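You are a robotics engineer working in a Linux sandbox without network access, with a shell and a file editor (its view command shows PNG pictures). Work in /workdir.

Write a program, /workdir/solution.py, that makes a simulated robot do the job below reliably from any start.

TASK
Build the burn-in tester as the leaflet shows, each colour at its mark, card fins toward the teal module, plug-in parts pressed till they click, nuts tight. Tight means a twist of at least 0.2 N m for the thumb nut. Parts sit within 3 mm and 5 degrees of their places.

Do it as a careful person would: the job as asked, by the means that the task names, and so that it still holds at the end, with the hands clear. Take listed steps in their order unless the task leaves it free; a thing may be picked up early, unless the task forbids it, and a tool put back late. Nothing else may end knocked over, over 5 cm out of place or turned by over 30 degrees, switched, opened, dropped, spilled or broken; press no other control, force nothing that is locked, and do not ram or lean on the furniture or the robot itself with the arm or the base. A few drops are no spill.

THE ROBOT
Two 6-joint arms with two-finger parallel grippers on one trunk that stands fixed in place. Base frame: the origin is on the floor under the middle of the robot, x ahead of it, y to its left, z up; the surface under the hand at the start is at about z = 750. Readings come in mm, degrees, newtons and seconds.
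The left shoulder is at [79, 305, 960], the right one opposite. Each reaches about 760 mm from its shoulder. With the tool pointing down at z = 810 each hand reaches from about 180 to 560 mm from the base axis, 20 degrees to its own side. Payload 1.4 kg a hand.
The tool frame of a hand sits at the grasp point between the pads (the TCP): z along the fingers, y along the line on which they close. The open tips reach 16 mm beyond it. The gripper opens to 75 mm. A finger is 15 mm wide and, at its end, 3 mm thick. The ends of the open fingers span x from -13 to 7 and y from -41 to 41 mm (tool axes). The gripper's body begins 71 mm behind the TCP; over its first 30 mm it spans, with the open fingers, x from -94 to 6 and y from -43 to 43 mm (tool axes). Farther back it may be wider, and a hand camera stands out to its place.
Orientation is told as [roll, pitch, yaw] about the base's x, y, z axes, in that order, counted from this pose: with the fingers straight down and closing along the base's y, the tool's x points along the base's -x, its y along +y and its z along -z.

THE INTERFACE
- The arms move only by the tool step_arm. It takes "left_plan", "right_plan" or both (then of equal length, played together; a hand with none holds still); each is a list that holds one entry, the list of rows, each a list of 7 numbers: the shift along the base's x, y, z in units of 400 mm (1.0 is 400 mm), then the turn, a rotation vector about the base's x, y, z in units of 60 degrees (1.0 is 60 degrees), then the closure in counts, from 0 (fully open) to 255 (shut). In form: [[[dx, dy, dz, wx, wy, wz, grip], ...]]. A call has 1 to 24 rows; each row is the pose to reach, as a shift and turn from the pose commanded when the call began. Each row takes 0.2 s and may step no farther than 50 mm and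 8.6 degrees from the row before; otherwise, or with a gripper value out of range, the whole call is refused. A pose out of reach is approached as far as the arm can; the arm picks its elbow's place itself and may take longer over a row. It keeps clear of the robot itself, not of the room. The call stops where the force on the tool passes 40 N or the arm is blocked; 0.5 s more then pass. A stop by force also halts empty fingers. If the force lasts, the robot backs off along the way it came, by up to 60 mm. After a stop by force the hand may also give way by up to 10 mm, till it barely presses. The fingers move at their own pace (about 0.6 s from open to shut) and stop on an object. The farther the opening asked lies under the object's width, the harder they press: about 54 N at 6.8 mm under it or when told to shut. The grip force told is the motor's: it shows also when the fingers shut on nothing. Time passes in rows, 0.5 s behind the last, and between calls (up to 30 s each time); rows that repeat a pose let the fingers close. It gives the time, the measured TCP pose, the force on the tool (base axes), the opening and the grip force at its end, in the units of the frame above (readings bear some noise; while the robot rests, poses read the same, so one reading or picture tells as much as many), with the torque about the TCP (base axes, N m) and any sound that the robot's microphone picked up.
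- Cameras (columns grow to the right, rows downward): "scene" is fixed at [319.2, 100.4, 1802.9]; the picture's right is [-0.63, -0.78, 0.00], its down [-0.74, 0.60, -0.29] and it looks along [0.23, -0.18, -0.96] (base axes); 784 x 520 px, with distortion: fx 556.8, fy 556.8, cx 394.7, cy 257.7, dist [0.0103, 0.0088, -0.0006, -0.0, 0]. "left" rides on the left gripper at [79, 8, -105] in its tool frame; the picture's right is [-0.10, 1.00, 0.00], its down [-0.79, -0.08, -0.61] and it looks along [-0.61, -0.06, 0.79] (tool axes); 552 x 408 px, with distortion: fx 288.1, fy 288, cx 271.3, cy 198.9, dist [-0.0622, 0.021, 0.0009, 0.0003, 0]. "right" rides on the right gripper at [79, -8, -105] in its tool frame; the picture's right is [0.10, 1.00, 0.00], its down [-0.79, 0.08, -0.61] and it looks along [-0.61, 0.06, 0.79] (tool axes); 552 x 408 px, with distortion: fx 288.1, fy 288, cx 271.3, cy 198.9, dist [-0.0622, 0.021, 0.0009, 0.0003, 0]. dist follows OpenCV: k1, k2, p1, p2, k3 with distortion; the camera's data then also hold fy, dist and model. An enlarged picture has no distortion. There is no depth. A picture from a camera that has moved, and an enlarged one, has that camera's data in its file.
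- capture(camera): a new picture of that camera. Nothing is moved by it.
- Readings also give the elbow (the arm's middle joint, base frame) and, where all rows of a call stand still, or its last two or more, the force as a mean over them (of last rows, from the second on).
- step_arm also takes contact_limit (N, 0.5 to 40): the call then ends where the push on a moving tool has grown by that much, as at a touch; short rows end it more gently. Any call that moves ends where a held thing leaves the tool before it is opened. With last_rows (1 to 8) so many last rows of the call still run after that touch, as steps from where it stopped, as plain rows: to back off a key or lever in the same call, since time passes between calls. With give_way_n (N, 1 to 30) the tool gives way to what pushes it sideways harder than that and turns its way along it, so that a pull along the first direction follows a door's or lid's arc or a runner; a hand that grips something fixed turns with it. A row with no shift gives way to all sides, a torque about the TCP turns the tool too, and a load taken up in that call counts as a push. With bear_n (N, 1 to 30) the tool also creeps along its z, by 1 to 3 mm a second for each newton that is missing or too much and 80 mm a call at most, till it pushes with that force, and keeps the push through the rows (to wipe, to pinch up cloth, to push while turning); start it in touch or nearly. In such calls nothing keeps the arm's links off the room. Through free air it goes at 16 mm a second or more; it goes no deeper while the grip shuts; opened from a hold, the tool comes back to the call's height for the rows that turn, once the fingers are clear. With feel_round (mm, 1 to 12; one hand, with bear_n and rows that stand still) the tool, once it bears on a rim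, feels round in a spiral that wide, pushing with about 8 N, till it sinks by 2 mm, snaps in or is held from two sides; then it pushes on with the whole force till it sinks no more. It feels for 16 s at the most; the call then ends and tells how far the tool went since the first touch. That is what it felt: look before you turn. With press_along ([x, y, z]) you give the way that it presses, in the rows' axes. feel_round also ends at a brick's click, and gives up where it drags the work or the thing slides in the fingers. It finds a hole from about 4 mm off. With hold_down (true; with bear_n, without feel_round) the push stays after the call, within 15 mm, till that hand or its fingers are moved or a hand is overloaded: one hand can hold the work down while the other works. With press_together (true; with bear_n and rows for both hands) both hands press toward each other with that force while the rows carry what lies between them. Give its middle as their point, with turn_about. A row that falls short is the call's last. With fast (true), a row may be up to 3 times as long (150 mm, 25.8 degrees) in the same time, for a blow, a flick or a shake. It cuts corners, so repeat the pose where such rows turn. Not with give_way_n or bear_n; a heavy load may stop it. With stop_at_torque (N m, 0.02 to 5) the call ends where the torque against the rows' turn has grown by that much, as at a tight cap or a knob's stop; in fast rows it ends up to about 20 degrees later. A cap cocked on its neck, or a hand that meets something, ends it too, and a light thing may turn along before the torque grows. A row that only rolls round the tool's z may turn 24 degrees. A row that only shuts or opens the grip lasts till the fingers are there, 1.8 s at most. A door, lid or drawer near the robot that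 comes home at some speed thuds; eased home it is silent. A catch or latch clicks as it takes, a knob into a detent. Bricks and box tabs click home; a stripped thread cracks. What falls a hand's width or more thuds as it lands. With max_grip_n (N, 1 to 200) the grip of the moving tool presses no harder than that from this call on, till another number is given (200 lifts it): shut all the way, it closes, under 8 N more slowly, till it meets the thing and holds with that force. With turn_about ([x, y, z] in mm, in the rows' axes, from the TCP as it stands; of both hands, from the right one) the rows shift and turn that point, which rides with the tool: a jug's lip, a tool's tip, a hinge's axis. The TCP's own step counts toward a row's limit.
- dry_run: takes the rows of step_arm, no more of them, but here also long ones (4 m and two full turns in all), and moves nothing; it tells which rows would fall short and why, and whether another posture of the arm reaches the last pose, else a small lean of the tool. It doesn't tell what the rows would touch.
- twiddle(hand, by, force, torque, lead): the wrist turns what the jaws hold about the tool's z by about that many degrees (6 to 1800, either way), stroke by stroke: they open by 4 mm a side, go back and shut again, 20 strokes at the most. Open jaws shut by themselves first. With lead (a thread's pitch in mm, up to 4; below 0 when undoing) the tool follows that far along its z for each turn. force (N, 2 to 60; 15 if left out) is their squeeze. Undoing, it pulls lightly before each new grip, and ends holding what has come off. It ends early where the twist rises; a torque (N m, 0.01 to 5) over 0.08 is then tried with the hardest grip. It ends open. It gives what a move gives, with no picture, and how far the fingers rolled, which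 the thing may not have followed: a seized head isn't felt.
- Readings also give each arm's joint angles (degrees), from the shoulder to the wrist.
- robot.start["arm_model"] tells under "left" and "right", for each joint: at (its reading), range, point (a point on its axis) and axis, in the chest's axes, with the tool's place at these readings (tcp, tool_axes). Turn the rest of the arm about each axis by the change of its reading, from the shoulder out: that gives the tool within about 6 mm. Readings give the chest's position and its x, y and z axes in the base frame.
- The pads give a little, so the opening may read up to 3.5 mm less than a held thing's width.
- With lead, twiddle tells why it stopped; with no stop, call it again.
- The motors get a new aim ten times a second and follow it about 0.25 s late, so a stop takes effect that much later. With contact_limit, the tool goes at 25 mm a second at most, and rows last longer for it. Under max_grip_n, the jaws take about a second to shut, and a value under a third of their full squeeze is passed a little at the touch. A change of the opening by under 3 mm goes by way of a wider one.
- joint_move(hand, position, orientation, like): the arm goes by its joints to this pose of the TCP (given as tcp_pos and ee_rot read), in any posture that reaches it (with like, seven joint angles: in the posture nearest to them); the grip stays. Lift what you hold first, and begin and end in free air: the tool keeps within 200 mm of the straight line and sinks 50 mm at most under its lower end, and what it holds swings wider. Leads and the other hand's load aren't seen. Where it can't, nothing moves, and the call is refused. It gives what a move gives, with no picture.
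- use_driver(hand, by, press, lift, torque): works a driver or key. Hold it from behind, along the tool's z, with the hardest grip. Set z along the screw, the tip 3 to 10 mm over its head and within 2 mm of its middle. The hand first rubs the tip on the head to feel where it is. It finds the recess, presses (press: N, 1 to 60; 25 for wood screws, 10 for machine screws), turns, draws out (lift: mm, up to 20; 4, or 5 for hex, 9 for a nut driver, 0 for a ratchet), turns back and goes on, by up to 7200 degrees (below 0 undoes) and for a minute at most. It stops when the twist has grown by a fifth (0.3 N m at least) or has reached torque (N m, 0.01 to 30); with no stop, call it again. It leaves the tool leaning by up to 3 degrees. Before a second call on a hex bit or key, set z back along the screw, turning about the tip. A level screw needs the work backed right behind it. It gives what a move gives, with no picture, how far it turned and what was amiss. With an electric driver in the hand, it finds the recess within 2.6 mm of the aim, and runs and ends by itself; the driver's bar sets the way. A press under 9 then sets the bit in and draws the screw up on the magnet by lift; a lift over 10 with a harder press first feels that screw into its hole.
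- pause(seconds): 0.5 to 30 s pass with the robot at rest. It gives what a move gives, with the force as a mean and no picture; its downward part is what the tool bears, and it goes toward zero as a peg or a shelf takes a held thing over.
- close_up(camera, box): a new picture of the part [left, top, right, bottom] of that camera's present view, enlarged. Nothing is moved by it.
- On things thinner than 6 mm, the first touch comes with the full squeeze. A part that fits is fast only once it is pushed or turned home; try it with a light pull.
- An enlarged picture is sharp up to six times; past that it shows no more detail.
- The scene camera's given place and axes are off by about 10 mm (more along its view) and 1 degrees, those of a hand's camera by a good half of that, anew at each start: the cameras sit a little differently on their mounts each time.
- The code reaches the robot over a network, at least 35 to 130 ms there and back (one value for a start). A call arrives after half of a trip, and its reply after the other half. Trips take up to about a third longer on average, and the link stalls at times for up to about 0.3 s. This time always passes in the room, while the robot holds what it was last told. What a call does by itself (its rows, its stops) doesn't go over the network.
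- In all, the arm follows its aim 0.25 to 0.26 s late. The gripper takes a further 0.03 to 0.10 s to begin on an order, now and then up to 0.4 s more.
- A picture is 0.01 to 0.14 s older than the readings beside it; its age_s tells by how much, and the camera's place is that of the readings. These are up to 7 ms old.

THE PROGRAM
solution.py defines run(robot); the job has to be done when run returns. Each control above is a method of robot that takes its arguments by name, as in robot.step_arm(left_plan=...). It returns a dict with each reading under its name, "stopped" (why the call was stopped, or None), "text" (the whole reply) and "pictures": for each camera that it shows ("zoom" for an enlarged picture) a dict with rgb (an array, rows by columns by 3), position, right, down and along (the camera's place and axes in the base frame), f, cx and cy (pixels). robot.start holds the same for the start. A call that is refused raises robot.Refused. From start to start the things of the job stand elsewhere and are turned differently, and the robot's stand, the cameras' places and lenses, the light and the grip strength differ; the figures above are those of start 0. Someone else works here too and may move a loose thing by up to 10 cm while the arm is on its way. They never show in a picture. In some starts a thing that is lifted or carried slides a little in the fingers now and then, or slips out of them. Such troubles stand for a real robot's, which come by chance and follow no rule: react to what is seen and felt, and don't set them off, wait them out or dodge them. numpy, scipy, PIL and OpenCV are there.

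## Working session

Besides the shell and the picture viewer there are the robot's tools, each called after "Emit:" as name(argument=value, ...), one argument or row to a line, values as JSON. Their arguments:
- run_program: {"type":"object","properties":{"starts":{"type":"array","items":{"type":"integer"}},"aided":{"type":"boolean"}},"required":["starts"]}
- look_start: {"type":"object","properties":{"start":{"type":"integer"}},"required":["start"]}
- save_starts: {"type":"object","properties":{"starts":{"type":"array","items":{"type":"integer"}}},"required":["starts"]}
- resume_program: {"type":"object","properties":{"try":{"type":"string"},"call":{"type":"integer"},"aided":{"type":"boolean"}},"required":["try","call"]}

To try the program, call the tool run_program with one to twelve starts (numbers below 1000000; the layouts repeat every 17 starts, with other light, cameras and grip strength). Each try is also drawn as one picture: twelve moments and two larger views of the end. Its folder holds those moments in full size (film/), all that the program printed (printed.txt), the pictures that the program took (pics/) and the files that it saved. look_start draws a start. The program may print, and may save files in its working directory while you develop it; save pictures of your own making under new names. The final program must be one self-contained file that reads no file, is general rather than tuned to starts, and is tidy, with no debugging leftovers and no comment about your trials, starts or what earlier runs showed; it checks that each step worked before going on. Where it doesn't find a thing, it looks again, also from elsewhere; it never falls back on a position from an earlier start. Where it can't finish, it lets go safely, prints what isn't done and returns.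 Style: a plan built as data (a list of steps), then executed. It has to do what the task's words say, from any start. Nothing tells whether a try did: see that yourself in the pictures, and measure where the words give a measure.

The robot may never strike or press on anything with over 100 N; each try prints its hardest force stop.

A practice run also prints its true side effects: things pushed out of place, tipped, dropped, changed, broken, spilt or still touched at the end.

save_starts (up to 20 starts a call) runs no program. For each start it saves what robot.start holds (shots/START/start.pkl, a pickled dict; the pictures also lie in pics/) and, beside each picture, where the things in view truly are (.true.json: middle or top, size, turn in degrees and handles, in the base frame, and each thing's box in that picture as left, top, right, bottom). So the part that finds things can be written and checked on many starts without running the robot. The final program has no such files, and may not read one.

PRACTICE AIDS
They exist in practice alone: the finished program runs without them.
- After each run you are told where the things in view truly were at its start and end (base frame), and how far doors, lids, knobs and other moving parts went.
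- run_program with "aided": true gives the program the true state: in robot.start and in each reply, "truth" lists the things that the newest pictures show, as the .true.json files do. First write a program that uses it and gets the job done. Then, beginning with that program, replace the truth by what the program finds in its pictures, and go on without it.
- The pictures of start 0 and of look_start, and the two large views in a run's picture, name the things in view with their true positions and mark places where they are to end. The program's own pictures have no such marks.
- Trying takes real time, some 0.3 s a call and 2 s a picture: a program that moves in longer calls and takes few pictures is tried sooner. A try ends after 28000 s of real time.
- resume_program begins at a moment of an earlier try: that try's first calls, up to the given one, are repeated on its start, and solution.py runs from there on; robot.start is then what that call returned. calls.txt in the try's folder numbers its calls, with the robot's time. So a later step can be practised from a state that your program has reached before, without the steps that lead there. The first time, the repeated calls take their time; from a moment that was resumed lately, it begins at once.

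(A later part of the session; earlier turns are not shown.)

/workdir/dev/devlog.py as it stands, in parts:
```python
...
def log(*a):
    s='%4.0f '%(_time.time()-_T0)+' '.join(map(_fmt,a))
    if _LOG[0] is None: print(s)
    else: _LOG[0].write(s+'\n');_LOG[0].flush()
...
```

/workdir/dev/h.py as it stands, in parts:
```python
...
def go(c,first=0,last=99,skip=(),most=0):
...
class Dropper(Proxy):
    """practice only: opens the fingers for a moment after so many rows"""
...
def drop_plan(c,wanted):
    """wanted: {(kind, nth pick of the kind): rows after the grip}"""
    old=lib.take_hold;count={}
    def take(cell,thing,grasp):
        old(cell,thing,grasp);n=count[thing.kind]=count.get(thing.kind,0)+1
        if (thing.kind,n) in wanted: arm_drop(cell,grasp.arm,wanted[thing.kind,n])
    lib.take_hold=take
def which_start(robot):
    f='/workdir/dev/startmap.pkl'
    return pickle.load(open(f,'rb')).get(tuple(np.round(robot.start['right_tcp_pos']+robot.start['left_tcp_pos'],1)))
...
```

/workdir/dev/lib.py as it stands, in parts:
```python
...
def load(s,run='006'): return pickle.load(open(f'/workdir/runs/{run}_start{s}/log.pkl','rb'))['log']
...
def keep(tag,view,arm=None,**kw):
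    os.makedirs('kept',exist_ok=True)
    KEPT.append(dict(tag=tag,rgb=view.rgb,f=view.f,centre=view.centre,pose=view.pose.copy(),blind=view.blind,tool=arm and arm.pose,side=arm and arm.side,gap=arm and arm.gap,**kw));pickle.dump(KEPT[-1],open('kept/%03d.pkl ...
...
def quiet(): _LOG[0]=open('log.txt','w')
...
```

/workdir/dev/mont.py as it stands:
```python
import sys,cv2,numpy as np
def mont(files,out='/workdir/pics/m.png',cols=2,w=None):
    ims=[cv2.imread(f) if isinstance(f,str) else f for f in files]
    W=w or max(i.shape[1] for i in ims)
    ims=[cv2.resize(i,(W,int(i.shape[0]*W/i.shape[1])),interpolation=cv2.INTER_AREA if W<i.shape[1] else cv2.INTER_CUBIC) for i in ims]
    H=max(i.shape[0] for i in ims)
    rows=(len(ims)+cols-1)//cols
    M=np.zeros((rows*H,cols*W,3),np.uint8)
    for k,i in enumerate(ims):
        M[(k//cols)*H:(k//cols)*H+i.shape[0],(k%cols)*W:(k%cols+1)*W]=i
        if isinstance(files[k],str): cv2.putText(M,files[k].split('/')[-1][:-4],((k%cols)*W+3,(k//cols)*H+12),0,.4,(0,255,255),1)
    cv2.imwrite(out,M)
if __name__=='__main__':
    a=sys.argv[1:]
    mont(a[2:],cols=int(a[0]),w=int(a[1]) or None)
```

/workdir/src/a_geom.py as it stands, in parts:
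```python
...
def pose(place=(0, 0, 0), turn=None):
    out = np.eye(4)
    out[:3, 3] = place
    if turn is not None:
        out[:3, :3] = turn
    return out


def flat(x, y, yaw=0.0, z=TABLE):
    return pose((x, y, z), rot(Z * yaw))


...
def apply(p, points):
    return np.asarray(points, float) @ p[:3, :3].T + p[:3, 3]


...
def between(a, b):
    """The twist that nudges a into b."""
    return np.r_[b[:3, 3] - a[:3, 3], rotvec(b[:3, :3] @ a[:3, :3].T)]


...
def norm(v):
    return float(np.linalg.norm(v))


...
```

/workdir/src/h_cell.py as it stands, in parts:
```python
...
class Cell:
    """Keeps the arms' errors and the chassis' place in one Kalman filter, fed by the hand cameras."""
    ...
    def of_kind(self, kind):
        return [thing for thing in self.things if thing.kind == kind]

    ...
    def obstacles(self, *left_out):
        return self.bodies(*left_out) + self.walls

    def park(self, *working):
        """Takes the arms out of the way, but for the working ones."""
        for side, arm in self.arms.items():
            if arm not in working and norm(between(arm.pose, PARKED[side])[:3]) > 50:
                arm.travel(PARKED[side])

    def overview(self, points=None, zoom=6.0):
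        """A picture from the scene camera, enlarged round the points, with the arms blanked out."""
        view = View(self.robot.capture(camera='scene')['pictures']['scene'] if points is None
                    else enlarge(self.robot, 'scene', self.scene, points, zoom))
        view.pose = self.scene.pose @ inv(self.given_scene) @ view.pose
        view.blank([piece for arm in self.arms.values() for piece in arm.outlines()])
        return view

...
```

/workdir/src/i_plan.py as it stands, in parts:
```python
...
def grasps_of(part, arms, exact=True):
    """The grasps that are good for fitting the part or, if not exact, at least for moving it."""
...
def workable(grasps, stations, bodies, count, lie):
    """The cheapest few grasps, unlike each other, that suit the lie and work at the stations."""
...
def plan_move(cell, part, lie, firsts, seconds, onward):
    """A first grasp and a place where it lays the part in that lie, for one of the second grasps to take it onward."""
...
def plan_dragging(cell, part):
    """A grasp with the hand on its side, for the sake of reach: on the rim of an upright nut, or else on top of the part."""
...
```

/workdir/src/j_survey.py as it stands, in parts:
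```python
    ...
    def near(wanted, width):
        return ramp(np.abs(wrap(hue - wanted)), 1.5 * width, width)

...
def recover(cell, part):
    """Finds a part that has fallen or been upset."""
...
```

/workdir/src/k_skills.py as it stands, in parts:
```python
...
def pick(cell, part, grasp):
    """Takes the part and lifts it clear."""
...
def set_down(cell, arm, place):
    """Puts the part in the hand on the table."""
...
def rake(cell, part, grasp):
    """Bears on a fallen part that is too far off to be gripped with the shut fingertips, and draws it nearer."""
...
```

```bash
cd /workdir; cat src/l_fit.py src/h_cell.py
```

```text
# ---------------------------------------------------------------- fitting parts

STROKE = 96  # the wrist turns a nut from this far on one side of its middle to as far on the other
TIGHT = 0.38  # N m, with room for the friction in the reading
SEATED = (0.3, 0.3, 0.5, 4, 4, 1)  # how far off a part may be that has clicked
ASKEW = 3.0  # a part that leans by more is pressed straight


def offset_from(cell, arm, seat):
    """The twist from its seat to the part in the hand, in the chassis' axes."""
    return between(seat, inv(cell.chassis.pose) @ arm.pose @ arm.in_hand)


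def over_seat(cell, arm, seat, height):
    """The tool's pose with the part in the hand so high over its seat."""
    return shifted(cell.chassis.pose @ seat @ inv(arm.in_hand), Z * height)


def view_held(cell, arm, seat, zoom):
    """One picture that shows how the part lies in the hand and where its seat is."""
    part, guess = arm.held, arm.pose @ arm.in_hand
    view = arm.look(np.r_[apply(guess, part.shape.corners), apply(cell.chassis.pose @ seat, CUBE * (45, 45, 5))], zoom)
    measure_held(cell, arm, view)
    found = cell.sight_chassis(arm, view)
    keep('held ' + part.name, view, arm, bodies=[(part.shape, arm.pose @ arm.in_hand), cell.chassis.body], guess=guess, others=cell.bodies(cell.chassis))
    return found


def carry_over(cell, arm, seat):
    """Brings the part in the hand over its seat, with a look from afar first."""
    entry = arm.held.entry
    over = over_seat(cell, arm, seat, entry) @ pose(turn=rot(Y * max(0, arm.grasp.tilt - 24)))
    arm.travel(arm.raised(shifted(over, -80 * over[:3, 2] * (1, 1, 0))), cell.bodies())
    if not view_held(cell, arm, seat, 1.2):
        raise Trouble('the chassis is not where it was')
    arm.move(arm.raised(over_seat(cell, arm, seat, entry)), over_seat(cell, arm, seat, entry + 25), stride=25)


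def likeliest(arm, missed):
    """Where a seat most likely is, given the offsets at which the part caught on its rim."""
    grid = np.mgrid[-4.8:4.9:0.4, -4.8:4.9:0.4, 0:1].reshape(3, -1).T
    depth = (arm.pose @ arm.camera)[:3, 2] * (1, 1, 0)
    chance = np.exp(-((grid ** 2).sum(1) - 0.55 * (grid @ depth / norm(depth)) ** 2) / 2.4)
    for miss in missed:
        chance *= 1 - 0.92 * np.exp(-(((grid - miss) ** 2).sum(1) / 1.1) ** 2)
    return grid[chance.argmax()]


def seek(cell, arm, seat, enter):
    """Tries the likeliest places round the seat in turn, till enter tells that the part has gone in."""
    carry_over(cell, arm, seat)
    entry, missed = arm.held.entry, []
    while len(missed) < 12:
        arm.move(over_seat(cell, arm, seat, entry + 16), over_seat(cell, arm, seat, entry + 11), stride=10)
        view_held(cell, arm, seat, 2.2)
        wanted = likeliest(arm, missed)
        arm.settle(shifted(over_seat(cell, arm, seat, entry + 3), wanted), -Z * 6, 0.7)
        aside = offset_from(cell, arm, seat)[:3] * (1, 1, 0)
        log(' settled', wanted, offset_from(cell, arm, seat))
        if enter(cell, arm, shifted(seat, aside)):
            log(' hops', len(missed))
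            return
        missed.append(aside)
        arm.move(shifted(arm.pose, Z * (entry + 8 - offset_from(cell, arm, seat)[2])), stride=6, free=False)
    raise Trouble(f'the {arm.held.name} does not go in')


def lower(cell, arm, seat):
    """Lowers the part into its guides; false if it catches on their rim."""
    entry = arm.held.entry
    if entry > 10:
        arm.move(over_seat(cell, arm, seat, entry - 5), stride=3, free=False, force=-3 * Z)
        log(' in', offset_from(cell, arm, seat), arm.force)
        if offset_from(cell, arm, seat)[2] > entry - 4.5:
            return False
    arm.move(over_seat(cell, arm, seat, 0), stride=3, free=False)
    log(' down', offset_from(cell, arm, seat), arm.force, arm.clicks)
    return True


def plug_in(cell, arm, seat):
    """Lowers the part and presses it harder and harder; true once it clicks."""
    part, clicks = arm.held, arm.clicks
    if not lower(cell, arm, seat):
        return False
    start = arm.pose
    for force in PRESSES:
        if arm.clicks > clicks or not arm.push(-Z * force, start):
            break
        log(' press', offset_from(cell, arm, seat), arm.force, arm.clicks - clicks)
    arm.relax()
    cell.loosen_chassis(1.0, 0.3)
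    if arm.clicks == clicks and part.kind == 'fan' and part.astray and offset_from(cell, arm, seat)[2] < 5:
        spin = part.spun(SIDE)
        arm.in_hand, arm.grasp.pose, arm.grasp.level = arm.in_hand @ spin, inv(spin) @ arm.grasp.pose, inv(spin) @ arm.grasp.level
        raise Trouble('the fan is down without a click, so it is tried on another of its edges')
    return arm.clicks > clicks


def lay_on(cell, arm, seat):
    """Lowers the bar over the studs; true once it lies on the posts."""
    if not lower(cell, arm, seat):
        return False
    arm.push(-Z * 4)
    arm.relax()
    log(' laid', offset_from(cell, arm, seat))
    return offset_from(cell, arm, seat)[2] < 4


def stroke(cell, arm, seat, height, count=10):
    """The tool's poses through one stroke that turns a nut on its stud clockwise."""
    stud = cell.chassis.pose @ seat
    outward = stud[:2, 3] - arm.chain.base
    middle = np.degrees(np.arctan2(outward[1], outward[0]))
    nut = shifted(stud, Z * height)[:3, 3]
    hold = arm.in_hand[:3, 3] if arm.held else inv(Grasp(arm, KINDS['nut'].grips[0], 0, 0).pose)[:3, 3]
    return [pose(nut, aim(middle + yaw, 0)) @ pose(-hold) for yaw in np.linspace(STROKE, -STROKE, count + 1)]


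def turning_arms(cell, seat):
    """The arms that can turn a nut on this stud, or else the one that comes nearest to it."""
    rooms = {arm: min(map(arm.room, stroke(cell, arm, seat, 15)[1:-1])) for arm in cell.arms.values()}
    return [arm for arm, room in rooms.items() if room >= min(25, max(rooms.values()))]


def start_thread(cell, arm, seat):
    """Turns the nut on the stud's end under a light push; true if it then withstands a pull."""
    entry = arm.held.entry
    path = stroke(cell, arm, seat, entry - 1, 24)
    arm.move(path[0], stride=3, free=False, force=-2 * Z)
    log(' on', offset_from(cell, arm, seat))
    arm.roll(path[1:], 0, 7, -3 * Z)
    arm.relax()
    low = offset_from(cell, arm, seat)[2]
    arm.push(4 * Z)
    rise = offset_from(cell, arm, seat)[2] - low
    log(' turned', low, rise, arm.gap)
    arm.relax()
    if rise < 4 and low < entry - 1:
        return True
    arm.move(shifted(arm.pose, Z * 12), stride=6, free=False)
    arm.roll(stroke(cell, arm, seat, entry + 12)[::-1], 0, 12)
    return False


def check_fitted(cell, arm, part):
    """Looks at the chassis and a part on it; gives by how many degrees the part leans, or None if it is not there."""
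    for doubt in (1, 3):
        view = arm.look(part.corners(30 * doubt), 2.2)
        cell.sight_chassis(arm, view)
        fit = search_shape([view], part.shape, part.pose, doubt ** 2 * scatter(SEATED), cell.bodies(part))
        log(' SEATED', part.name, fit.share, between(part.pose, fit.pose))
        report(cell, part)
        keep('seated ' + part.name, view, arm, bodies=[(part.shape, fit.pose), cell.chassis.body], guess=part.pose, others=cell.bodies(cell.chassis, part))
        if fit.share > 0.35:
            return norm(between(part.pose, fit.pose)[3:5])
    return None


def press_level(arm, part, presses):
    """Presses on the middle of a plugged-in part's top with the shut fingertips, which sets it straight."""
    axes = (part.pose @ inv(arm.in_hand))[:3, :3]
    lowest = np.array([1 - np.clip(50 * axes[2, 0], -5, 5), 0, TIP])
    top = pose(apply(part.pose, Z * part.shape.high[2]), axes) @ pose(-lowest)
    arm.grip(0)
    arm.move(shifted(top, Z * 25), stride=12)
    arm.settle(shifted(top, Z * 7), -Z * 6, 1.0)
    arm.move(top, stride=2.5, free=False)
    start = arm.pose
    for force in presses:
        arm.push(-Z * force, start)
        log(' level', between(top, arm.pose), arm.force, say(arm))
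    arm.relax()
    arm.move(shifted(arm.pose, Z * 8), stride=4, free=False)
    arm.move(arm.eased(top @ pose(-Z * 40), 10), stride=14)


def fit_part(cell, kind, index):
    """Puts a part of the kind, and of the colour of the mark there, into its seat."""
    seat = pose(SEATS[kind][index])
    if kind == 'card' and cell.marks['module'][0] == 'teal':
        seat = turned(seat, 180)
    arm = next((arm for arm in cell.arms.values() if arm.held), None)
    arm = arm or fetch(cell, kind, cell.marks[kind][index] if kind in cell.marks else None, seat)
    part, goal = arm.held, seat
    if kind == 'nut':
        goal = turned(seat, yaw_of(inv(cell.chassis.pose) @ stroke(cell, arm, seat, 0)[0] @ arm.in_hand))
    seek(cell, arm, goal, {'bar': lay_on, 'nut': start_thread}.get(kind, plug_in))
    let_go(arm, 11 if kind in ('bar', 'nut') else 7)
    part.holder, part.slot = cell.chassis, seat
    cell.put(cell.chassis, cell.chassis.pose)
    if kind == 'nut':
        return
    lean = check_fitted(cell, arm, part)
    for presses in (PRESSES[:2], PRESSES):
        if kind != 'bar' and lean and lean > ASKEW:
            press_level(arm, part, presses)
            cell.loosen_chassis(1.0, 0.3)
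            lean = check_fitted(cell, arm, part)
    if lean is None:
        part.leave(part.pose, lost=True)
        raise Trouble(f'the {part.name} is not in its seat')
    part.lean = lean * (kind != 'bar')


def twist_home(arm):
    """Turns the gripped nut on in small steps with the hardest grip; true once it withstands the full twist."""
    arm.grip(0, max_grip_n=200)
    for _ in range(12):
        log('  twist', yaw_of(arm.pose @ pose(turn=DOWN)), arm.torque, arm.force, arm.gap)
        if arm.torque[2] >= TIGHT or arm.room(arm.pose) < 16:
            break
        arm.twist(max(-0.4, arm.torque[2] - TIGHT - 0.06))
    tight = arm.torque[2] >= TIGHT
    arm.twist(arm.torque[2])
    log('  eased', yaw_of(arm.pose @ pose(turn=DOWN)), arm.torque, arm.force, arm.gap, say(arm))
    return tight


def tighten(cell, index):
    """Runs a nut that has caught its thread down, stroke by stroke, and tightens it."""
    seat = pose(SEATS['nut'][index])
    nut = min(cell.contents(cell.chassis), key=lambda part: norm(part.slot - seat))
    arm = min(turning_arms(cell, seat), key=lambda arm: norm(between(arm.pose, nut.pose)[:3]))
    cell.park(arm)
    arm.opening = 35
    arm.travel(arm.eased(stroke(cell, arm, seat, 35)[0]))
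    if not cell.sight_chassis(arm, arm.look()):
        raise Trouble('the chassis is not where it was')
    arm.move(stroke(cell, arm, seat, 20)[0], stride=12)
    arm.settle(stroke(cell, arm, seat, 1)[0], -Z * 8, 1.2)
    for _ in range(20):
        path = stroke(cell, arm, seat, 0.5)
        nut.strokes += 1
        way, pace = (path[1:], 20) if nut.strokes < 9 else (path[1:8], 6)  # short and slow near the thread's end
        free = arm.roll(way, 0, pace, max_grip_n=18, stop_at_torque=0.17)
        log(' stroke', nut.strokes, between(way[-1], arm.pose), arm.gap, arm.stopped)
        if not arm.grips(24.5):
            raise Trouble('the fingers missed the nut')
        if not free and twist_home(arm):
            break
        done = np.argmin([norm(between(tool, arm.pose)) for tool in path])
        arm.roll(path[max(done - 1, 0)::-1], 35, 20)
    else:
        raise Trouble('the nut does not get tight')
    withdraw(arm, 40)
    cell.loosen_chassis(2, 1)
    if check_fitted(cell, arm, nut) is None:
        raise Trouble('the nut is not seen on its stud')


# ---------------------------------------------------------------- the two arms, the cameras and the chassis

PARKED = {'left': pose((200, 400, 960), aim(10, 0)), 'right': pose((200, -360, 960), aim(-10, 0))}


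class Cell:
    """Keeps the arms' errors and the chassis' place in one Kalman filter, fed by the hand cameras."""

    def __init__(self, robot):
        self.robot = robot
        self.arms = {side: Arm(robot, side) for side in ('left', 'right')}
        self.things, self.marks, self.walls, self.front = make_kit(), dict(KIT_PAINTS), [], 0.0
        self.chassis = self.things[0]
        self.covariance = np.diag(np.r_[ERROR_SPREAD, ERROR_SPREAD, 15, 15, 1.5] ** 2)
        self.scene = View(robot.start['pictures']['scene'])
        self.given_scene = self.scene.pose
        self.scene_serves = self.scene.pose[2, 2] < -0.65  # from low down, the things hide each other

    def of_kind(self, kind):
        return [thing for thing in self.things if thing.kind == kind]

    def contents(self, holder):
        return [thing for thing in self.things if thing.holder is holder]

    def put(self, thing, place):
        """Notes where a thing is, and with it what stands in it."""
        thing.pose = place
        for part in self.contents(thing):
            part.pose = place @ part.slot

    def bodies(self, *left_out):
        return [t.body for t in self.things if t.pose is not None and t not in left_out]

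    def obstacles(self, *left_out):
        return self.bodies(*left_out) + self.walls

    def park(self, *working):
        """Takes the arms out of the way, but for the working ones."""
        for side, arm in self.arms.items():
            if arm not in working and norm(between(arm.pose, PARKED[side])[:3]) > 50:
                arm.travel(PARKED[side])

    def overview(self, points=None, zoom=6.0):
        """A picture from the scene camera, enlarged round the points, with the arms blanked out."""
        view = View(self.robot.capture(camera='scene')['pictures']['scene'] if points is None
                    else enlarge(self.robot, 'scene', self.scene, points, zoom))
        view.pose = self.scene.pose @ inv(self.given_scene) @ view.pose
        view.blank([piece for arm in self.arms.values() for piece in arm.outlines()])
        return view

    def loosen_chassis(self, shift, turn):
        self.covariance[-3:, -3:] += np.diag(np.square([shift, shift, turn]))

    def sight_chassis(self, arm, view):
        """Fits the chassis in a hand picture and updates the filter; the view's pose follows."""
        own = np.arange(24) + 24 * (arm.side == 'right')
        kept = np.ones(len(self.covariance))
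        kept[own[SLACK]] = np.exp(-arm.travelled / 120) * (0.8 if arm.travelled > 1 else 1)
        self.covariance *= np.outer(kept, kept)
        self.covariance[own[SLACK], own[SLACK]] += (1 - kept[own[SLACK]] ** 2) * ERROR_SPREAD[SLACK] ** 2
        arm.errors[SLACK] *= kept[own[SLACK]]
        arm.travelled, view.pose = 0.0, arm.pose @ arm.camera

        others = self.bodies(self.chassis) + ([(arm.held.shape, arm.pose @ arm.in_hand)] if arm.held else [])
        place = self.chassis.pose
        model = np.zeros((6, len(kept)))
        model[:, own], model[[0, 1, 5], [-3, -2, -1]] = -arm.sensitivity(place[:3, 3]), 1
        for slid in (0.0, 8.0):
            covariance = self.covariance + np.diag(np.r_[np.zeros(48), slid, slid, slid / 4] ** 2)
            expected = model @ covariance @ model.T
            fit = search_shape([view], self.chassis.shape, place, expected, others, good=0.7, tries=8)
            if fit.share < 0.55 or fit.count < 80:
                log(arm.side, 'chassis FAILED', fit.share, fit.count, between(place, fit.pose))
                continue
            noise = np.linalg.inv(fit.information + 1e-4 * np.eye(6)) + np.diag(np.square([0.15] * 3 + [0.06] * 3))
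            surprise = between(place, fit.pose) @ np.linalg.solve(expected + noise, between(place, fit.pose))
            log(arm.side, 'chassis', fit.share, fit.count, between(place, fit.pose), surprise)
            if surprise < (80 if slid else 30):
                break
        else:
            return False
        self.covariance = covariance
        seen = inv(view.pose) @ fit.pose
        start, change = (np.r_[self.arms['left'].errors, self.arms['right'].errors, place[:2, 3], yaw_of(place)],
                         np.zeros(len(kept)))
        for _ in range(3):
            model[:, own] = -arm.sensitivity(self.chassis.pose[:3, 3])
            gain = self.covariance @ model.T @ np.linalg.inv(model @ self.covariance @ model.T + noise)
            change = gain @ (between(self.chassis.pose, view.pose @ seen) + model @ change)
            state = start + change
            self.arms['left'].errors, self.arms['right'].errors = state[:24], state[24:48]
            self.put(self.chassis, flat(*state[48:]))
            view.pose = arm.pose @ arm.camera
        self.covariance -= gain @ model @ self.covariance
        self.covariance = (self.covariance + self.covariance.T) / 2
        return True
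```

```bash
cd /workdir; cat src/j_survey.py
```

```text
# ---------------------------------------------------------------- finding things on the table

BENCH = np.array([(200, -600), (850, 440)])
LOOKS = {'pcb': 'pcb', 'black': 'dark', 'card': 'dark', 'teal': 'teal', 'grey': 'grey', 'steel': 'grey',
         'blue': 'blue', 'brass': 'brass', **dict.fromkeys(('purple', 'red', 'orange', 'yellow', 'green'), 'gaudy')}
MISTAKEN = {'navy': ('blue', 'dark', 'grey'), 'black': ('grey',), 'post': ('grey',), 'pcb': ('gaudy', 'teal'), 'teal': ('gaudy',),
            'yellow': ('brass',), 'orange': ('brass',), 'brass': ('gaudy',)}  # what else a paint may pass for
BORNE_OUT = 0.6  # how much its edges have to add to the least match of a thing's colours
FAIR, SURE = 1.9, 2.7  # how well a fallen part has to match to count as found, and to end the search at once


def colour_maps(view):
    """For each way that a thing can look, how much each pixel of the view looks that way."""
    hue, saturation, value = np.moveaxis(cv2.cvtColor(view.smooth / 255, cv2.COLOR_RGB2HSV), 2, 0)

    def ramp(values, zero, one):
        return np.clip((values - zero) / (one - zero), 0, 1)

    def near(wanted, width):
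        return ramp(np.abs(wrap(hue - wanted)), 1.5 * width, width)

    wooden = (near(42, 18) > 0.5) & (saturation > 0.1) & (value > 0.35)
    tint, light = (np.median(channel[wooden]) if wooden.any() else 1.0 for channel in (saturation, value))
    vivid, bright, glare = ramp(saturation, 0.28, 0.45) * ramp(value, 0.1, 0.2), value / light, ramp(value, 0.9, 0.97)
    maps = {'pcb': near(140, 22) * vivid, 'teal': near(180, 13) * vivid, 'blue': near(225, 14) * ramp(saturation, 0.4, 0.55),
            'gaudy': ramp(saturation - near(42, 18) * (tint - 0.1), 0.2, 0.35) * ramp(bright, 0.35, 0.55) * (1 - near(205, 30)),
            'dark': ramp(bright, 0.6, 0.45) * ramp(saturation * bright, 0.22, 0.14),
            'grey': np.maximum(near(215, 50), ramp(saturation, 0.12, 0.06) * (1 - glare))
            * ramp(saturation, 0.38, 0.28) * ramp(bright, 0.35, 0.5),
            'brass': near(42, 12) * ramp(saturation, tint + 0.1, tint + 0.2) * ramp(bright, 1.0, 0.85)}
    maps['wood'] = near(42, 18) * ramp(saturation + 0.05 * glare, 0.04, 0.1) * ramp(bright, 0.45, 0.65) * (1 - maps['brass'])
    return {name: m.astype(np.float32) for name, m in maps.items()}


def paint_over(view, bodies, corner, size):
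    """Which paint (1 + its index) covers each pixel of a window of the view."""
    canvas, solids = np.zeros(size[::-1], np.uint8), []
    ring = np.array([(np.cos(a), np.sin(a), z) for a in np.arange(12) * np.pi / 6 for z in (-1, 1)])
    for shape, place in bodies:
        for lo, hi, axis, paint in zip(shape.lo, shape.hi, shape.axis, shape.paint):
            points = apply(place, (lo + hi) / 2 + (ring if axis == 2 else CUBE) * (hi - lo) / 2)
            solids.append((points[:, 2].max(), paint, points))
    for _, paint, points in sorted(solids, key=lambda solid: solid[0]):
        outline = cv2.convexHull(np.rint(8 * (view.project(points) - corner)).astype(np.int32))
        cv2.fillConvexPoly(canvas, outline, int(paint) + 1, shift=3)
    return canvas


def match_colours(view, maps, bodies, place, slack):
    """Slides the bodies (given in the frame of place) by up to slack mm to where the colours suit them best."""
    placed = [(shape, place @ offset) for shape, offset in bodies]
    pixels = view.project(np.concatenate([apply(p, shape.corners) for shape, p in placed]))
    scale = view.f / norm(place[:3, 3] - view.pose[:3, 3])
    rim, slack = int(6 * scale) + 1, int(slack * scale) + 1
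    corner = pixels.min(0).astype(int) - rim
    size = np.minimum(pixels.max(0).astype(int) + rim + 1 - corner, 2 * view.size)
    canvas = paint_over(view, placed, corner, size)
    halo = cv2.dilate(canvas, np.ones((2 * rim - 1,) * 2, np.uint8)) > 0
    halo &= canvas == 0
    weights = {'wood': 0.4 * halo / max(halo.sum(), 1)}
    for index in np.unique(canvas[canvas > 0]):
        look = LOOKS.get(PAINTS[index - 1])
        if look:
            weights[look] = weights.get(look, 0) + (canvas == index)
    total = sum(np.sqrt(w.sum()) for look, w in weights.items() if look != 'wood') + 1e-6
    score = 0
    for look, weight in weights.items():
        if look != 'wood':
            weight = np.sqrt(weight.sum()) / total * (weight / weight.sum() - 0.5 * halo / max(halo.sum(), 1))
        window = cv2.warpAffine(maps[look], np.c_[np.eye(2), slack - corner], tuple(map(int, size + 2 * slack)))
        score = score + cv2.matchTemplate(window, weight.astype(np.float32), cv2.TM_CCORR)
    _, best, _, spot = cv2.minMaxLoc(score)
    middle = apply(placed[0][1], placed[0][0].middle)
    return best / 1.4, shifted(place, view.on_plane(view.project(middle) + spot - slack, middle[2])[0] - middle)


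def seeds(view, maps, thing, count):
    """Places where a patch like the thing stands out most."""
    looks, width, height = thing.cue[:3]
    scale = view.f / norm(view.pose[:3, 3] - (550, -100, TABLE))
    blur, found = max(0.8, width * scale / 3), []
    image = sum(maps[look] for look in looks or [LOOKS.get(thing.paint, 'grey')])
    image = cv2.GaussianBlur(image, (0, 0), blur) - 0.8 * cv2.blur(image, (int(9 * blur),) * 2)
    for _ in range(count):
        _, peak, _, spot = cv2.minMaxLoc(image)
        if peak > 0.04:
            cv2.circle(image, spot, int(max(width, 25) * scale), 0, -1)
            found.append(view.on_plane(np.array(spot, float), TABLE + height)[0, :2])
    return found


def bench_maps(view):
    """The colour maps of a whole view, without what lies beyond the bench and bulky things that reach into it."""
    maps = colour_maps(view)
    area = np.zeros_like(view.blind)
    corners = view.project([(x, y, TABLE) for x in BENCH[:, 0] for y in BENCH[:, 1]])
    cv2.fillConvexPoly(area, cv2.convexHull(np.clip(corners, -9999, 9999).astype(np.int32)), 1)
    radius = 65 * view.f / norm(view.pose[:3, 3] - (550, -100, TABLE))
    foreign = cv2.blur(maps['wood'] + maps['pcb'], (int(radius / 2),) * 2) < 0.5
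    cores = cv2.connectedComponents((cv2.distanceTransform(foreign.astype(np.uint8), cv2.DIST_L2, 5) > radius).astype(np.uint8))[1]
    outlying = np.isin(cores, cores[(area == 0) & (cores > 0)])
    bulky = cv2.distanceTransform(1 - outlying.astype(np.uint8), cv2.DIST_L2, 5) < radius + 2
    return {look: image * (area & ~bulky & (view.blind == 0)) for look, image in maps.items()}


def erase(view, maps, bodies):
    """Takes things that are accounted for out of the maps."""
    covered = cv2.dilate(paint_over(view, bodies, (0, 0), view.size), np.ones((3, 3), np.uint8)) > 0
    for look, image in maps.items():
        image[covered] = 0.7 * (look == 'wood')


def best_matches(view, maps, bodies, places, slack, count=1):
    """Score and pose of the few best matches that are turned clearly otherwise than each other."""
    found = []
    for score, place in sorted((match_colours(view, maps, bodies, place, slack) for place in places), key=itemgetter(0), reverse=True):
        if len(found) < count and all(norm(rotvec(place @ inv(other))) > 30 for _, other in found):
            found.append((score, place))
    return found


def locate(cell, thing, look, view, maps, spread=(2, 2, 1.5, 0.3, 0.3, 3)):
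    """The pose of a thing, with what stands in it, at the likeliest spot that a close-up bears out; and that close-up."""
    bodies = [(thing.shape, np.eye(4))] + [(part.shape, part.slot) for part in cell.contents(thing)]
    shape, cue, before = joined(bodies), thing.cue, 0.0 if thing.pose is None else yaw_of(thing.pose)
    yaws = np.arange(-84, 90, 12) * (thing.kind != 'nut')
    spots = seeds(view, maps, thing, 9) + thing.traces
    options = [best_matches(view, maps, bodies, [flat(*spot, yaw) for yaw in set(yaws)], cue.slack)[0] for spot in spots]
    if thing.pose is not None:
        score, place = match_colours(view, maps, bodies, thing.pose, 8)
        options.append((score + 0.08, place))
    best = 0.0, None
    for rough, spot in sorted(options, key=itemgetter(0), reverse=True)[:3]:
        if rough < 0.3 or best[0] > rough + 0.55:
            break
        close = look(apply(spot, shape.middle + CUBE * ((shape.high - shape.low) / 2 + 25)))
        turns = set(yaws / 3) if max(shape.high) > 65 else set(yaws) | set(yaws + 6 * yaws.any())
        for score, place in best_matches(close, colour_maps(close), bodies, [turned(spot, yaw) for yaw in turns], 12, 3):
            if score < cue.least or score < best[0] - 0.9:
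                break
            fit = search_shape([close], shape, place, scatter(spread), good=0.6, tries=5)
            for slip in cue.slips if fit.merit < 0.8 else ():
                other = search_shape([close], shape, place @ pose(Y * slip), scatter(spread), good=0.6, tries=3)
                fit = other if other.merit > max(0.7, fit.merit + 0.15) else fit
            log('  locate', thing.name, rough, score, fit.share, fit.count, fit.merit, between(flat(0, 0), fit.pose))
            keep('locate ' + thing.name, close, bodies=[(shape, fit.pose)])
            place = turned(fit.pose, 180 * round((before - yaw_of(fit.pose)) / 180))
            best = max(best, (score + fit.merit, (place, close)), key=itemgetter(0))
    return best[1] if best[0] > cue.least + BORNE_OUT else (None, None)


def misfit(paint, colour):
    """How far a colour's hue is from the paint's; a colour that is not a number has no say."""
    return np.nan_to_num(norm(np.divide(COLOURS[paint], sum(COLOURS[paint])) - colour / (colour.sum() + 1)))


def best_order(paints, colours):
    """The order of the paints that suits the colours best."""
    return min(permutations(paints), key=lambda order: sum(map(misfit, order, colours)))


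def wrong_paint(view, part, place):
    """True if the top of the part at this place shows the colour of another of its kind."""
    top = part.core + np.mgrid[-0.35:0.36:0.35, -0.35:0.36:0.35, 0.5:1].reshape(3, -1).T * (part.shape.hi[0] - part.shape.lo[0])
    colour = typical(view.colours(apply(place, top), [(part.shape, place)]))
    return any(misfit(paint, colour) < misfit(part.paint, colour) - 0.04 for paint in KIT_PAINTS.get(part.kind, ()))


def typical(colours):
    """The median of those colours that are numbers."""
    return np.ma.median(np.ma.masked_invalid(colours), axis=0).filled(np.nan)


def sort_contents(cell, holder, view):
    """Tells by their colours which part stands in which of a holder's slots; false if the view shows too few of them."""
    parts = cell.contents(holder)
    if len({part.paint for part in parts}) < 2:
        return True
    slots = [part.slot for part in parts]
    colours = view.colours(np.array([apply(part.pose, Z * part.shape.high[2]) for part in parts]), [])
    for slot, paint in zip(slots, best_order([part.paint for part in parts], colours)):
        part = next(part for part in parts if part.paint == paint)
        parts.remove(part)
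        part.slot = slot
    cell.put(holder, holder.pose)
    return np.isnan(colours[:, 0]).sum() < 2


def search(cell, look, things, known):
    """Looks for the things with one camera; gives those that it did not find."""
    view, missing = look(), []
    maps = bench_maps(view)
    keep('whole', view)
    erase(view, maps, [t.body for lead in known for t in (lead, *cell.contents(lead))])
    for thing in things:
        place, close = locate(cell, thing, look, view, maps)
        if place is None:
            missing.append(thing)
            continue
        level = flat(*place[:2, 3], yaw_of(place) * (thing.kind != 'nut'))
        if thing is not cell.chassis:
            cell.put(thing, level)
            if not sort_contents(cell, thing, close):
                missing.append(thing)
        elif norm(between(thing.pose, level) * (1, 1, 0, 0, 0, 2)) > 7:
            cell.put(thing, level)
            cell.loosen_chassis(5, 1.5)
        erase(view, maps, [t.body for t in (thing, *cell.contents(thing))])
    return missing


def lookouts(cell):
    """Gives one way of looking over the bench after another, and takes a hand to where it looks from."""
    cell.park()
    if cell.scene_serves:
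        yield cell.overview
    for x, y, yaw, tilt in ((340, 260, 0, 15), (470, 260, 15, 15), (260, 300, 0, 0), (300, 200, 50, 5)):
        for arm, side in ((cell.arms['right'], -1), (cell.arms['left'], 1)):
            cell.park(arm)
            arm.travel(arm.eased(pose((x, side * y, TABLE + 270), aim(-side * yaw, tilt))))
            yield arm.look


def unexplained(view, maps, bodies):
    """The colour maps, damped wherever the bodies account for a look."""
    canvas = paint_over(view, bodies, (0, 0), view.size)
    rim = np.ones((3 + 2 * int(view.f / norm(view.pose[:3, 3] - (450, 0, TABLE))),) * 2, np.uint8)
    for look, image in maps.items():
        own = np.isin(canvas, [1 + k for k, paint in enumerate(PAINTS) if look in (LOOKS.get(paint), *MISTAKEN.get(paint, ()))])
        image[cv2.dilate(own.astype(np.uint8), rim) > 0] *= 0.35
    return maps


def likely_spots(cell, part, look):
    """Where a fallen part seems to lie in one camera's view, the likeliest spot first."""
    view, known, bodies = look(), cell.bodies(part), [(part.shape, np.eye(4))]
    maps, reach = unexplained(view, bench_maps(view), known), norm(part.shape.high - part.shape.low) / 2
    keep('whole for ' + part.name, view, others=known)

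    def matched(view, maps, spot, step, slack):
        places = [flat(*spot, yaw, TABLE + 5) @ lie for lie in part.lies for yaw in range(0, 360, step)]
        score, place = best_matches(view, maps, bodies, places, slack)[0]
        middle = apply(place, part.shape.middle)
        return score - min(0.25, min(norm(middle[:2] - trace) for trace in part.traces) / 1000), middle

    options = [matched(view, maps, spot, 20, reach) for spot in seeds(view, maps, part, 8) + part.traces]
    found = []
    for _, spot in sorted(options, key=itemgetter(0), reverse=True):
        if len(found) < 4 and all(norm(spot - other) > reach for _, other in found):
            close = look(spot + CUBE * (reach + 60, reach + 60, 0))
            found.append(matched(close, unexplained(close, colour_maps(close), known), spot[:2], 12, 15))
    log(' spots', part.name, *[x for option in found for x in option])
    return [spot for score, spot in sorted(found, key=itemgetter(0), reverse=True) if score > 0.1]


def crossing(views, points):
    """The point nearest to the lines from each view's camera through its point, and how far it is from them."""
    eyes = [view.pose[:3, 3] for view in views]
    across = [np.eye(3) - np.outer(point - eye, point - eye) / norm(point - eye) ** 2 for eye, point in zip(eyes, points)]
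    middle = np.linalg.solve(sum(across) + 1e-3 * np.eye(3), sum((a + 1e-3 * np.eye(3) / 2) @ point for a, point in zip(across, points)))
    return middle, sum(norm(a @ (middle - point)) for a, point in zip(across, points))


def match_anyhow(part, views, spot, known):
    """How well a part that lies anyhow near the spot matches two views, and its pose."""
    shape, reach = part.shape, norm(part.shape.high - part.shape.low) / 2
    maps = [unexplained(view, colour_maps(view), known) for view in views]

    def matched(turn, spot, slack):
        place = pose(spot, turn) @ pose(-shape.middle)
        scores, places = zip(*(match_colours(view, m, [(shape, np.eye(4))], place, slack) for view, m in zip(views, maps)))
        middle, miss = crossing(views, [apply(place, shape.middle) for place in places])
        return sum(scores) - miss / (4 * reach), turn, middle

    turns = [rot(Z * yaw) @ lie[:3, :3] for lie in part.lies for yaw in range(0, 360, 10)]
    turns += list(Rotation.random(400, random_state=0).as_matrix())
    spot = max((matched(turn, spot, 30) for turn in turns[::9]), key=itemgetter(0))[2]
    leaders, rng = [], np.random.default_rng(0)
    for option in sorted((matched(turn, spot, 5 + reach / 3) for turn in turns), key=itemgetter(0), reverse=True):
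        turn = part.handiest(pose(turn=option[1]))
        if all(norm(rotvec(turn @ inv(other))) > 25 for other, _ in leaders):
            leaders.append((turn, option))
        if len(leaders) == 6:
            break
    best = 0.0, None
    for _, option in leaders:
        for spread in np.geomspace(10, 2, 40):
            option = max(option, matched(rot(rng.normal(0, spread, 3)) @ option[1], option[2], 4), key=itemgetter(0))
        score, place = option[0], pose(option[2], option[1]) @ pose(-shape.middle)
        covariance = scatter((2, 2, 2, 4, 4, 4), place, place @ pose(shape.middle))
        fits = [search_shape([view], shape, place, covariance, known, tries=4) for view in views]
        twist = between(fits[0].pose, fits[1].pose)
        middle = crossing(views, [apply(fit.pose, shape.middle) for fit in fits])[0]
        place = pose(middle, rot(twist[3:] / 2) @ fits[0].pose[:3, :3]) @ pose(-shape.middle)
        unsupported = abs(clearance(apply(place, shape.points), known))
        merit = score + fits[0].share + fits[1].share - norm(twist[3:]) / 50 - min(0.5, max(0.0, unsupported - 2) / 10)
        log('  anyhow', part.name, merit, score, fits[0].share, fits[1].share, twist, between(flat(0, 0), place))
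        if clearance(apply(place, [part.core]), known) > 0:
            best = max(best, (merit, place), key=itemgetter(0))
    return best


def right_way_up(part, view, place):
    """The pose, but turned over for a nut that lies flat if the ring of its collar, seen from above, tells otherwise."""
    face = apply(place, part.core) + 5 * Z
    sight, angles = view.pose[:3, 3] - face, np.radians(np.arange(0, 360, 10))
    pixels = view.project(face + np.arange(5.5, 10.6, 0.5)[:, None, None] * np.c_[np.cos(angles), np.sin(angles), 0 * angles])
    if part.kind != 'nut' or abs(place[2, 2]) < 0.9 or sight[2] < 0.6 * norm(sight) or not view.sees(pixels).all():
        return place
    light = view.sample(pixels).sum(2)
    ringed = np.median(np.abs(np.diff(light, axis=0)).sum(0)) / light.mean()
    log('  ringed', ringed, place[2, 2], sight[2] / norm(sight))
    return place @ part.spun(OVER) if (ringed > 0.36 if place[2, 2] > 0 else ringed < 0.24) else place


def examine(cell, part, spot):
    """Looks at a spot from two sides with the nearer hand; gives how well a fallen part matches there, and its pose."""
    arm, views = min(cell.arms.values(), key=lambda arm: norm(spot[:2] - arm.chain.base)), []
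    dx, dy = spot[:2] - arm.chain.base
    cell.park(arm)
    arm.opening = OPEN
    for side in (-45, 45):
        turn = aim(np.degrees(np.arctan2(dy, dx)) + side, np.clip((np.hypot(dx, dy) - 420) / 6, 0, 45))
        arm.travel(arm.raised(pose(spot, turn) @ pose(-Z * 140)))
        views.append(arm.look(spot + CUBE * (20 + norm(part.shape.high - part.shape.low)) * (1, 1, 0.3), 6))
        keep('examine ' + part.name, views[-1], arm, spot=spot, others=cell.bodies(part), truth=getattr(cell.robot, 'truth', None))
    merit, place = match_anyhow(part, views, spot, cell.bodies(part))
    for view in views if merit else ():
        place = right_way_up(part, view, place)
    return merit, place


def sight_anyhow(cell, part, look):
    """How well a part that may lie anyhow matches at the likeliest spots of one camera's view, and its pose."""
    best = 0.0, None
    for spot in likely_spots(cell, part, look)[:3]:
        if best[0] < SURE:
            best = max(best, examine(cell, part, spot), key=itemgetter(0))
    return best[0], best[1] if best[1] is None else part.settled(part.handiest(best[1]))


def rested(shape, place, bodies):
    """The pose in which a flat thing comes to rest on the bodies and the table when it is let down at this place."""
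    level, (x, y, _) = flat(*place[:2, 3], yaw_of(place)), shape.high - 1
    underside = np.mgrid[-x:x:9j, -y:y:60j, 0:1].reshape(3, -1).T
    sky = apply(level, Z * 20000)
    rays = (apply(level, underside) - sky) / 20000
    depths = [other.cast(apply(inv(at), sky), rays @ at[:3, :3])[0] for other, at in bodies]
    heights = np.maximum(20000 - np.min(depths, axis=0), 0)
    across, along, height = linprog(Z, -(underside + Z), -heights, bounds=(None, None)).x
    return level @ pose(Z * height, rot(np.degrees(np.arctan((along, -across, 0)))))


def sight_flat(cell, part, look):
    """How well a part that is too long and flat to tumble matches in one camera's view, and its pose."""
    view, known, fits = look(), cell.bodies(part), []
    keep('whole for ' + part.name, view, others=known)
    seen, close = locate(cell, part, look, view, bench_maps(view), (3, 3, 10, 2, 2, 3))
    if seen is None:
        return 0.0, None
    for height in (0, 6, 12, 30, 50, 70):
        place = pose(close.on_plane(close.project(apply(seen, part.core)), TABLE + height + part.core[2])[0], seen[:3, :3])
        for spread in (2, 1):
            place = rested(part.shape, place, known)
            fit = search_shape([close], part.shape, place, scatter((spread, spread, 0.5, 0.5, 1.5, spread), place), known, tries=2)
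            place = fit.pose
        log('  rested', height, fit.merit, between(flat(0, 0), place))
        fits.append(fit)
    best = max(fits, key=lambda fit: fit.merit - 0.5 * (1 - fit.pose[2, 2]))
    return 3 * best.merit, best.pose


def recover(cell, part):
    """Finds a part that has fallen or been upset."""
    if part.pose is not None:
        part.leave(part.pose, lost=True)
    for look in lookouts(cell):
        merit, place = (sight_flat if part.kind == 'bar' else sight_anyhow)(cell, part, look)
        if merit > FAIR:
            part.pose, part.misses = place, 0
            log(' FOUND', part.name, merit, apply(part.pose, part.shape.middle), part.pose[2, :3])
            return cell.park()
    raise Trouble(f'the {part.name} is nowhere to be seen')


def survey(cell):
    """Finds all that is not in a hand or a holder, from as many places as it takes."""
    free = [thing for thing in cell.things if thing.holder is not cell.chassis and all(thing is not arm.held for arm in cell.arms.values())]
    fallen = [part for part in free if part.misses > (not part.astray)]
    lying = [part for part in free if part.astray and part not in fallen]
    things = [thing for thing in free if thing.holder is None and thing not in fallen + lying]
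    missing = things
    for look in lookouts(cell):
        missing = search(cell, look, missing, [thing for thing in things + lying if thing not in missing])
        if not any(thing.pose is None or thing.grips or cell.contents(thing) for thing in missing):
            break
    for thing in missing:
        if thing.pose is None:
            raise Trouble(f'the {thing.name} is nowhere to be seen')
    for part in fallen:
        recover(cell, part)


def measure_bench(cell):
    """Notes the bench's front edge, and takes its right edge for a wall."""
    arm = cell.arms['right']
    cell.park(arm)
    arm.travel(arm.eased(pose((260, -330, TABLE + 220), aim(0, -10))))
    view = arm.look()
    grid = np.moveaxis(np.mgrid[100:420:4, -760:-100:4, TABLE:TABLE + 1], 0, -1)[:, :, 0]
    pixels = view.project(grid).astype(np.float32)
    shown = view.sees(pixels)
    wood = shown & (cv2.remap(colour_maps(view)['wood'], pixels[..., 0], pixels[..., 1], cv2.INTER_LINEAR) > 0.5)
    cell.front, right = grid[(*(np.argmax(wood.sum(axis) > 0.25 * shown.sum(axis) + 2) for axis in (1, 0)), slice(2))]
    keep('bench', view, arm)
    log('bench', cell.front, right)
    if wood.sum() < 0.2 * shown.sum():
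        raise Trouble('the bench is not to be made out')
    cell.walls = [(Shape([box('grey', (0, 1000), (-300, 0), (0, 500))], 100), flat(0, right - 5))]
    arm.wall = right - 5


def spot_chassis(cell, look):
    """The chassis' pose by a camera whose place is only roughly known, or None."""
    view = look()
    keep('whole for chassis', view)
    spread = (6, 6, 12, 0.8, 0.8, 3) if look == cell.overview else (10, 10, 14, 2.5, 2.5, 3)
    return locate(cell, cell.chassis, look, view, bench_maps(view), spread)[0]


def find_chassis(cell):
    """Finds the chassis, and by it the errors of the arms and the cameras; reads its marks."""
    for look in lookouts(cell):
        seen = spot_chassis(cell, look)
        if seen is not None:
            break
    else:
        raise Trouble('the chassis is nowhere to be seen')
    cell.scene_serves = look == cell.overview
    cell.put(cell.chassis, flat(*seen[:2, 3], yaw_of(seen)))
    cell.loosen_chassis(*((10, 1) if cell.scene_serves else (25, 3)))
    colours = {kind: [] for kind in MARKS}
    for arm, side in ((cell.arms['right'], -1), (cell.arms['left'], 1)):
        cell.park(arm)
        sightings = 0
        for x, y, z, yaw, tilt in ((-190, 110, 140, -35, 5), (-130, 20, 130, 10, 25), (-70, 130, 150, -60, 25)):
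            arm.travel(arm.eased(cell.chassis.pose @ pose((x, side * y, z), aim(side * yaw, tilt)), 15))
            if not sightings and not arm.find_fingers():
                continue
            view = arm.look()
            if cell.sight_chassis(arm, view):
                sightings += 1
                for kind, points in MARKS.items():
                    colours[kind].append(view.colours(apply(cell.chassis.pose, points), [cell.chassis.body]))
        if sightings < 2:
            raise Trouble(f'the {arm.side} hand camera does not make out the chassis')
    for kind, samples in colours.items():
        cell.marks[kind] = best_order(KIT_PAINTS[kind], typical(samples))
    log('marks', cell.marks)
    cell.chassis.shape = chassis_shape(cell.marks)
    if cell.scene_serves:
        cell.park()
        again = spot_chassis(cell, look)
        if again is None or norm(between(seen, again)[:2]) > 6:
            raise Trouble('the chassis has moved')
        cell.scene.pose = cell.chassis.pose @ inv(again) @ cell.scene.pose
    log('chassis', between(flat(0, 0), cell.chassis.pose), between(cell.given_scene, cell.scene.pose))
```

```bash
cd /workdir; cat > solution.py <<'EOF'
import sys;sys.path.insert(0,'/workdir/dev')
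from h import *
import lib
def shot(c,tag,p):
    c.park();v=c.overview(apply(p.pose,p.shape.middle)+CUBE*(110,110,0));keep(tag,v,bodies=[p.body])
def try_rake(c,p,tag):
    g=plan_dragging(c,p)
    log('RAKE',tag,g and (g.arm.side,g.cant,g.width),apply(p.pose,p.shape.middle))
    if g and not g.width:
        shot(c,'rake before',p);rake(c,p,g);shot(c,'rake after',p);log('RAKED to',apply(p.pose,p.shape.middle))
        recover(c,p);log('RAKE result',apply(p.pose,p.shape.middle),p.pose[2,:3])
def into(c,p,lie):
    movers=grasps_of(p,c.arms.values(),False);bodies=c.obstacles(p)
    old=lib.free_spots;lib.free_spots=lambda cell,part,lie,near:old(cell,part,lie,(560,near[1]))
    g,place=plan_move(c,p,lie,movers,workable(movers,[],bodies,8,lie),[]);lib.free_spots=old
    log('INTO',g and (g.arm.side,g.tilt),g and between(flat(0,0),place))
    if g: pick(c,p,g);set_down(c,g.arm,place)
    return g
def run(robot):
    quiet();lib.CAP[0]=1900
    c=Cell(Dropper(robot));s=which_start(robot);k=s-1031
    if k<8:
        drop_plan(c,[{('nut',1):3},{('nut',1):5},{('nut',1):8},{('nut',1):12},{('nut',2):4},{('nut',2):9},{('nut',3):4},{('nut',3):7}][k])
        go(c,0,24,set(range(4,21))|{22});return
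    go(c,0,4)
    try:
        p=min(c.of_kind('nut'),key=lambda p:min(norm(p.pose[:2,3]-a.chain.base) for a in c.arms.values()));p.astray=True
        if into(c,p,p.lies[1]):
            if k%2: try_rake(c,p,'end')
            if p.pose[2,2]>-.5 and into(c,p,p.lies[2]): try_rake(c,p,'over')
    except (Trouble,robot.Refused) as t: log('SETUP TROUBLE',t);print(t)
    except TimeoutError: return
    go(c,21,22)
EOF
dev/py - <<'EOF'
import pickle
m=pickle.load(open('/workdir/dev/startmap.pkl','rb'));print(sorted(v for v in m.values() if 1030<v<1046))
EOF
cat dev/py; cat dev/devlog.py; df -h /workdir | tail -1; free -m
```

```text
[1031, 1032, 1033, 1034, 1035, 1036, 1037, 1038, 1039, 1040, 1041, 1042, 1043, 1044, 1045]
#!/bin/bash
cd /workdir/dev; PYTHONPATH=/workdir/dev:$PYTHONPATH exec python "$@"
import time as _time
_T0=_time.time()
def _fmt(a):
    if isinstance(a,np.ndarray): return '['+' '.join('%.1f'%v for v in a.ravel())+']'
    if isinstance(a,(float,np.floating)): return '%.2f'%a
    return str(a)
_LOG=[None];CAP=[4200]
def log(*a):
    s='%4.0f '%(_time.time()-_T0)+' '.join(map(_fmt,a))
    if _LOG[0] is None: print(s)
    else: _LOG[0].write(s+'\n');_LOG[0].flush()
def say(a):
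    import re
    return ' | '.join(l for l in a.text.split('\n') if not re.match(r'(left_|right_|chest|time|truth|left joints|right joints|stops so far)',l) and 'centre' not in l)[:400]
def report(c,p):
    T=[t for t in getattr(c.robot,'truth',None) or [] if norm(np.array(t['centre'])-apply(p.pose,p.shape.middle))<22]
    log(' RESULT',[{k:v for k,v in t.items() if k not in('box','size')} for t in T if p.kind in t['name']],apply(p.pose,p.shape.middle))
/dev/vda        252G   12G   70G  15% /
               total        used        free      shared  buff/cache   available
Mem:            3984         364        3398          13         468        3620
Swap:              0           0           0
```

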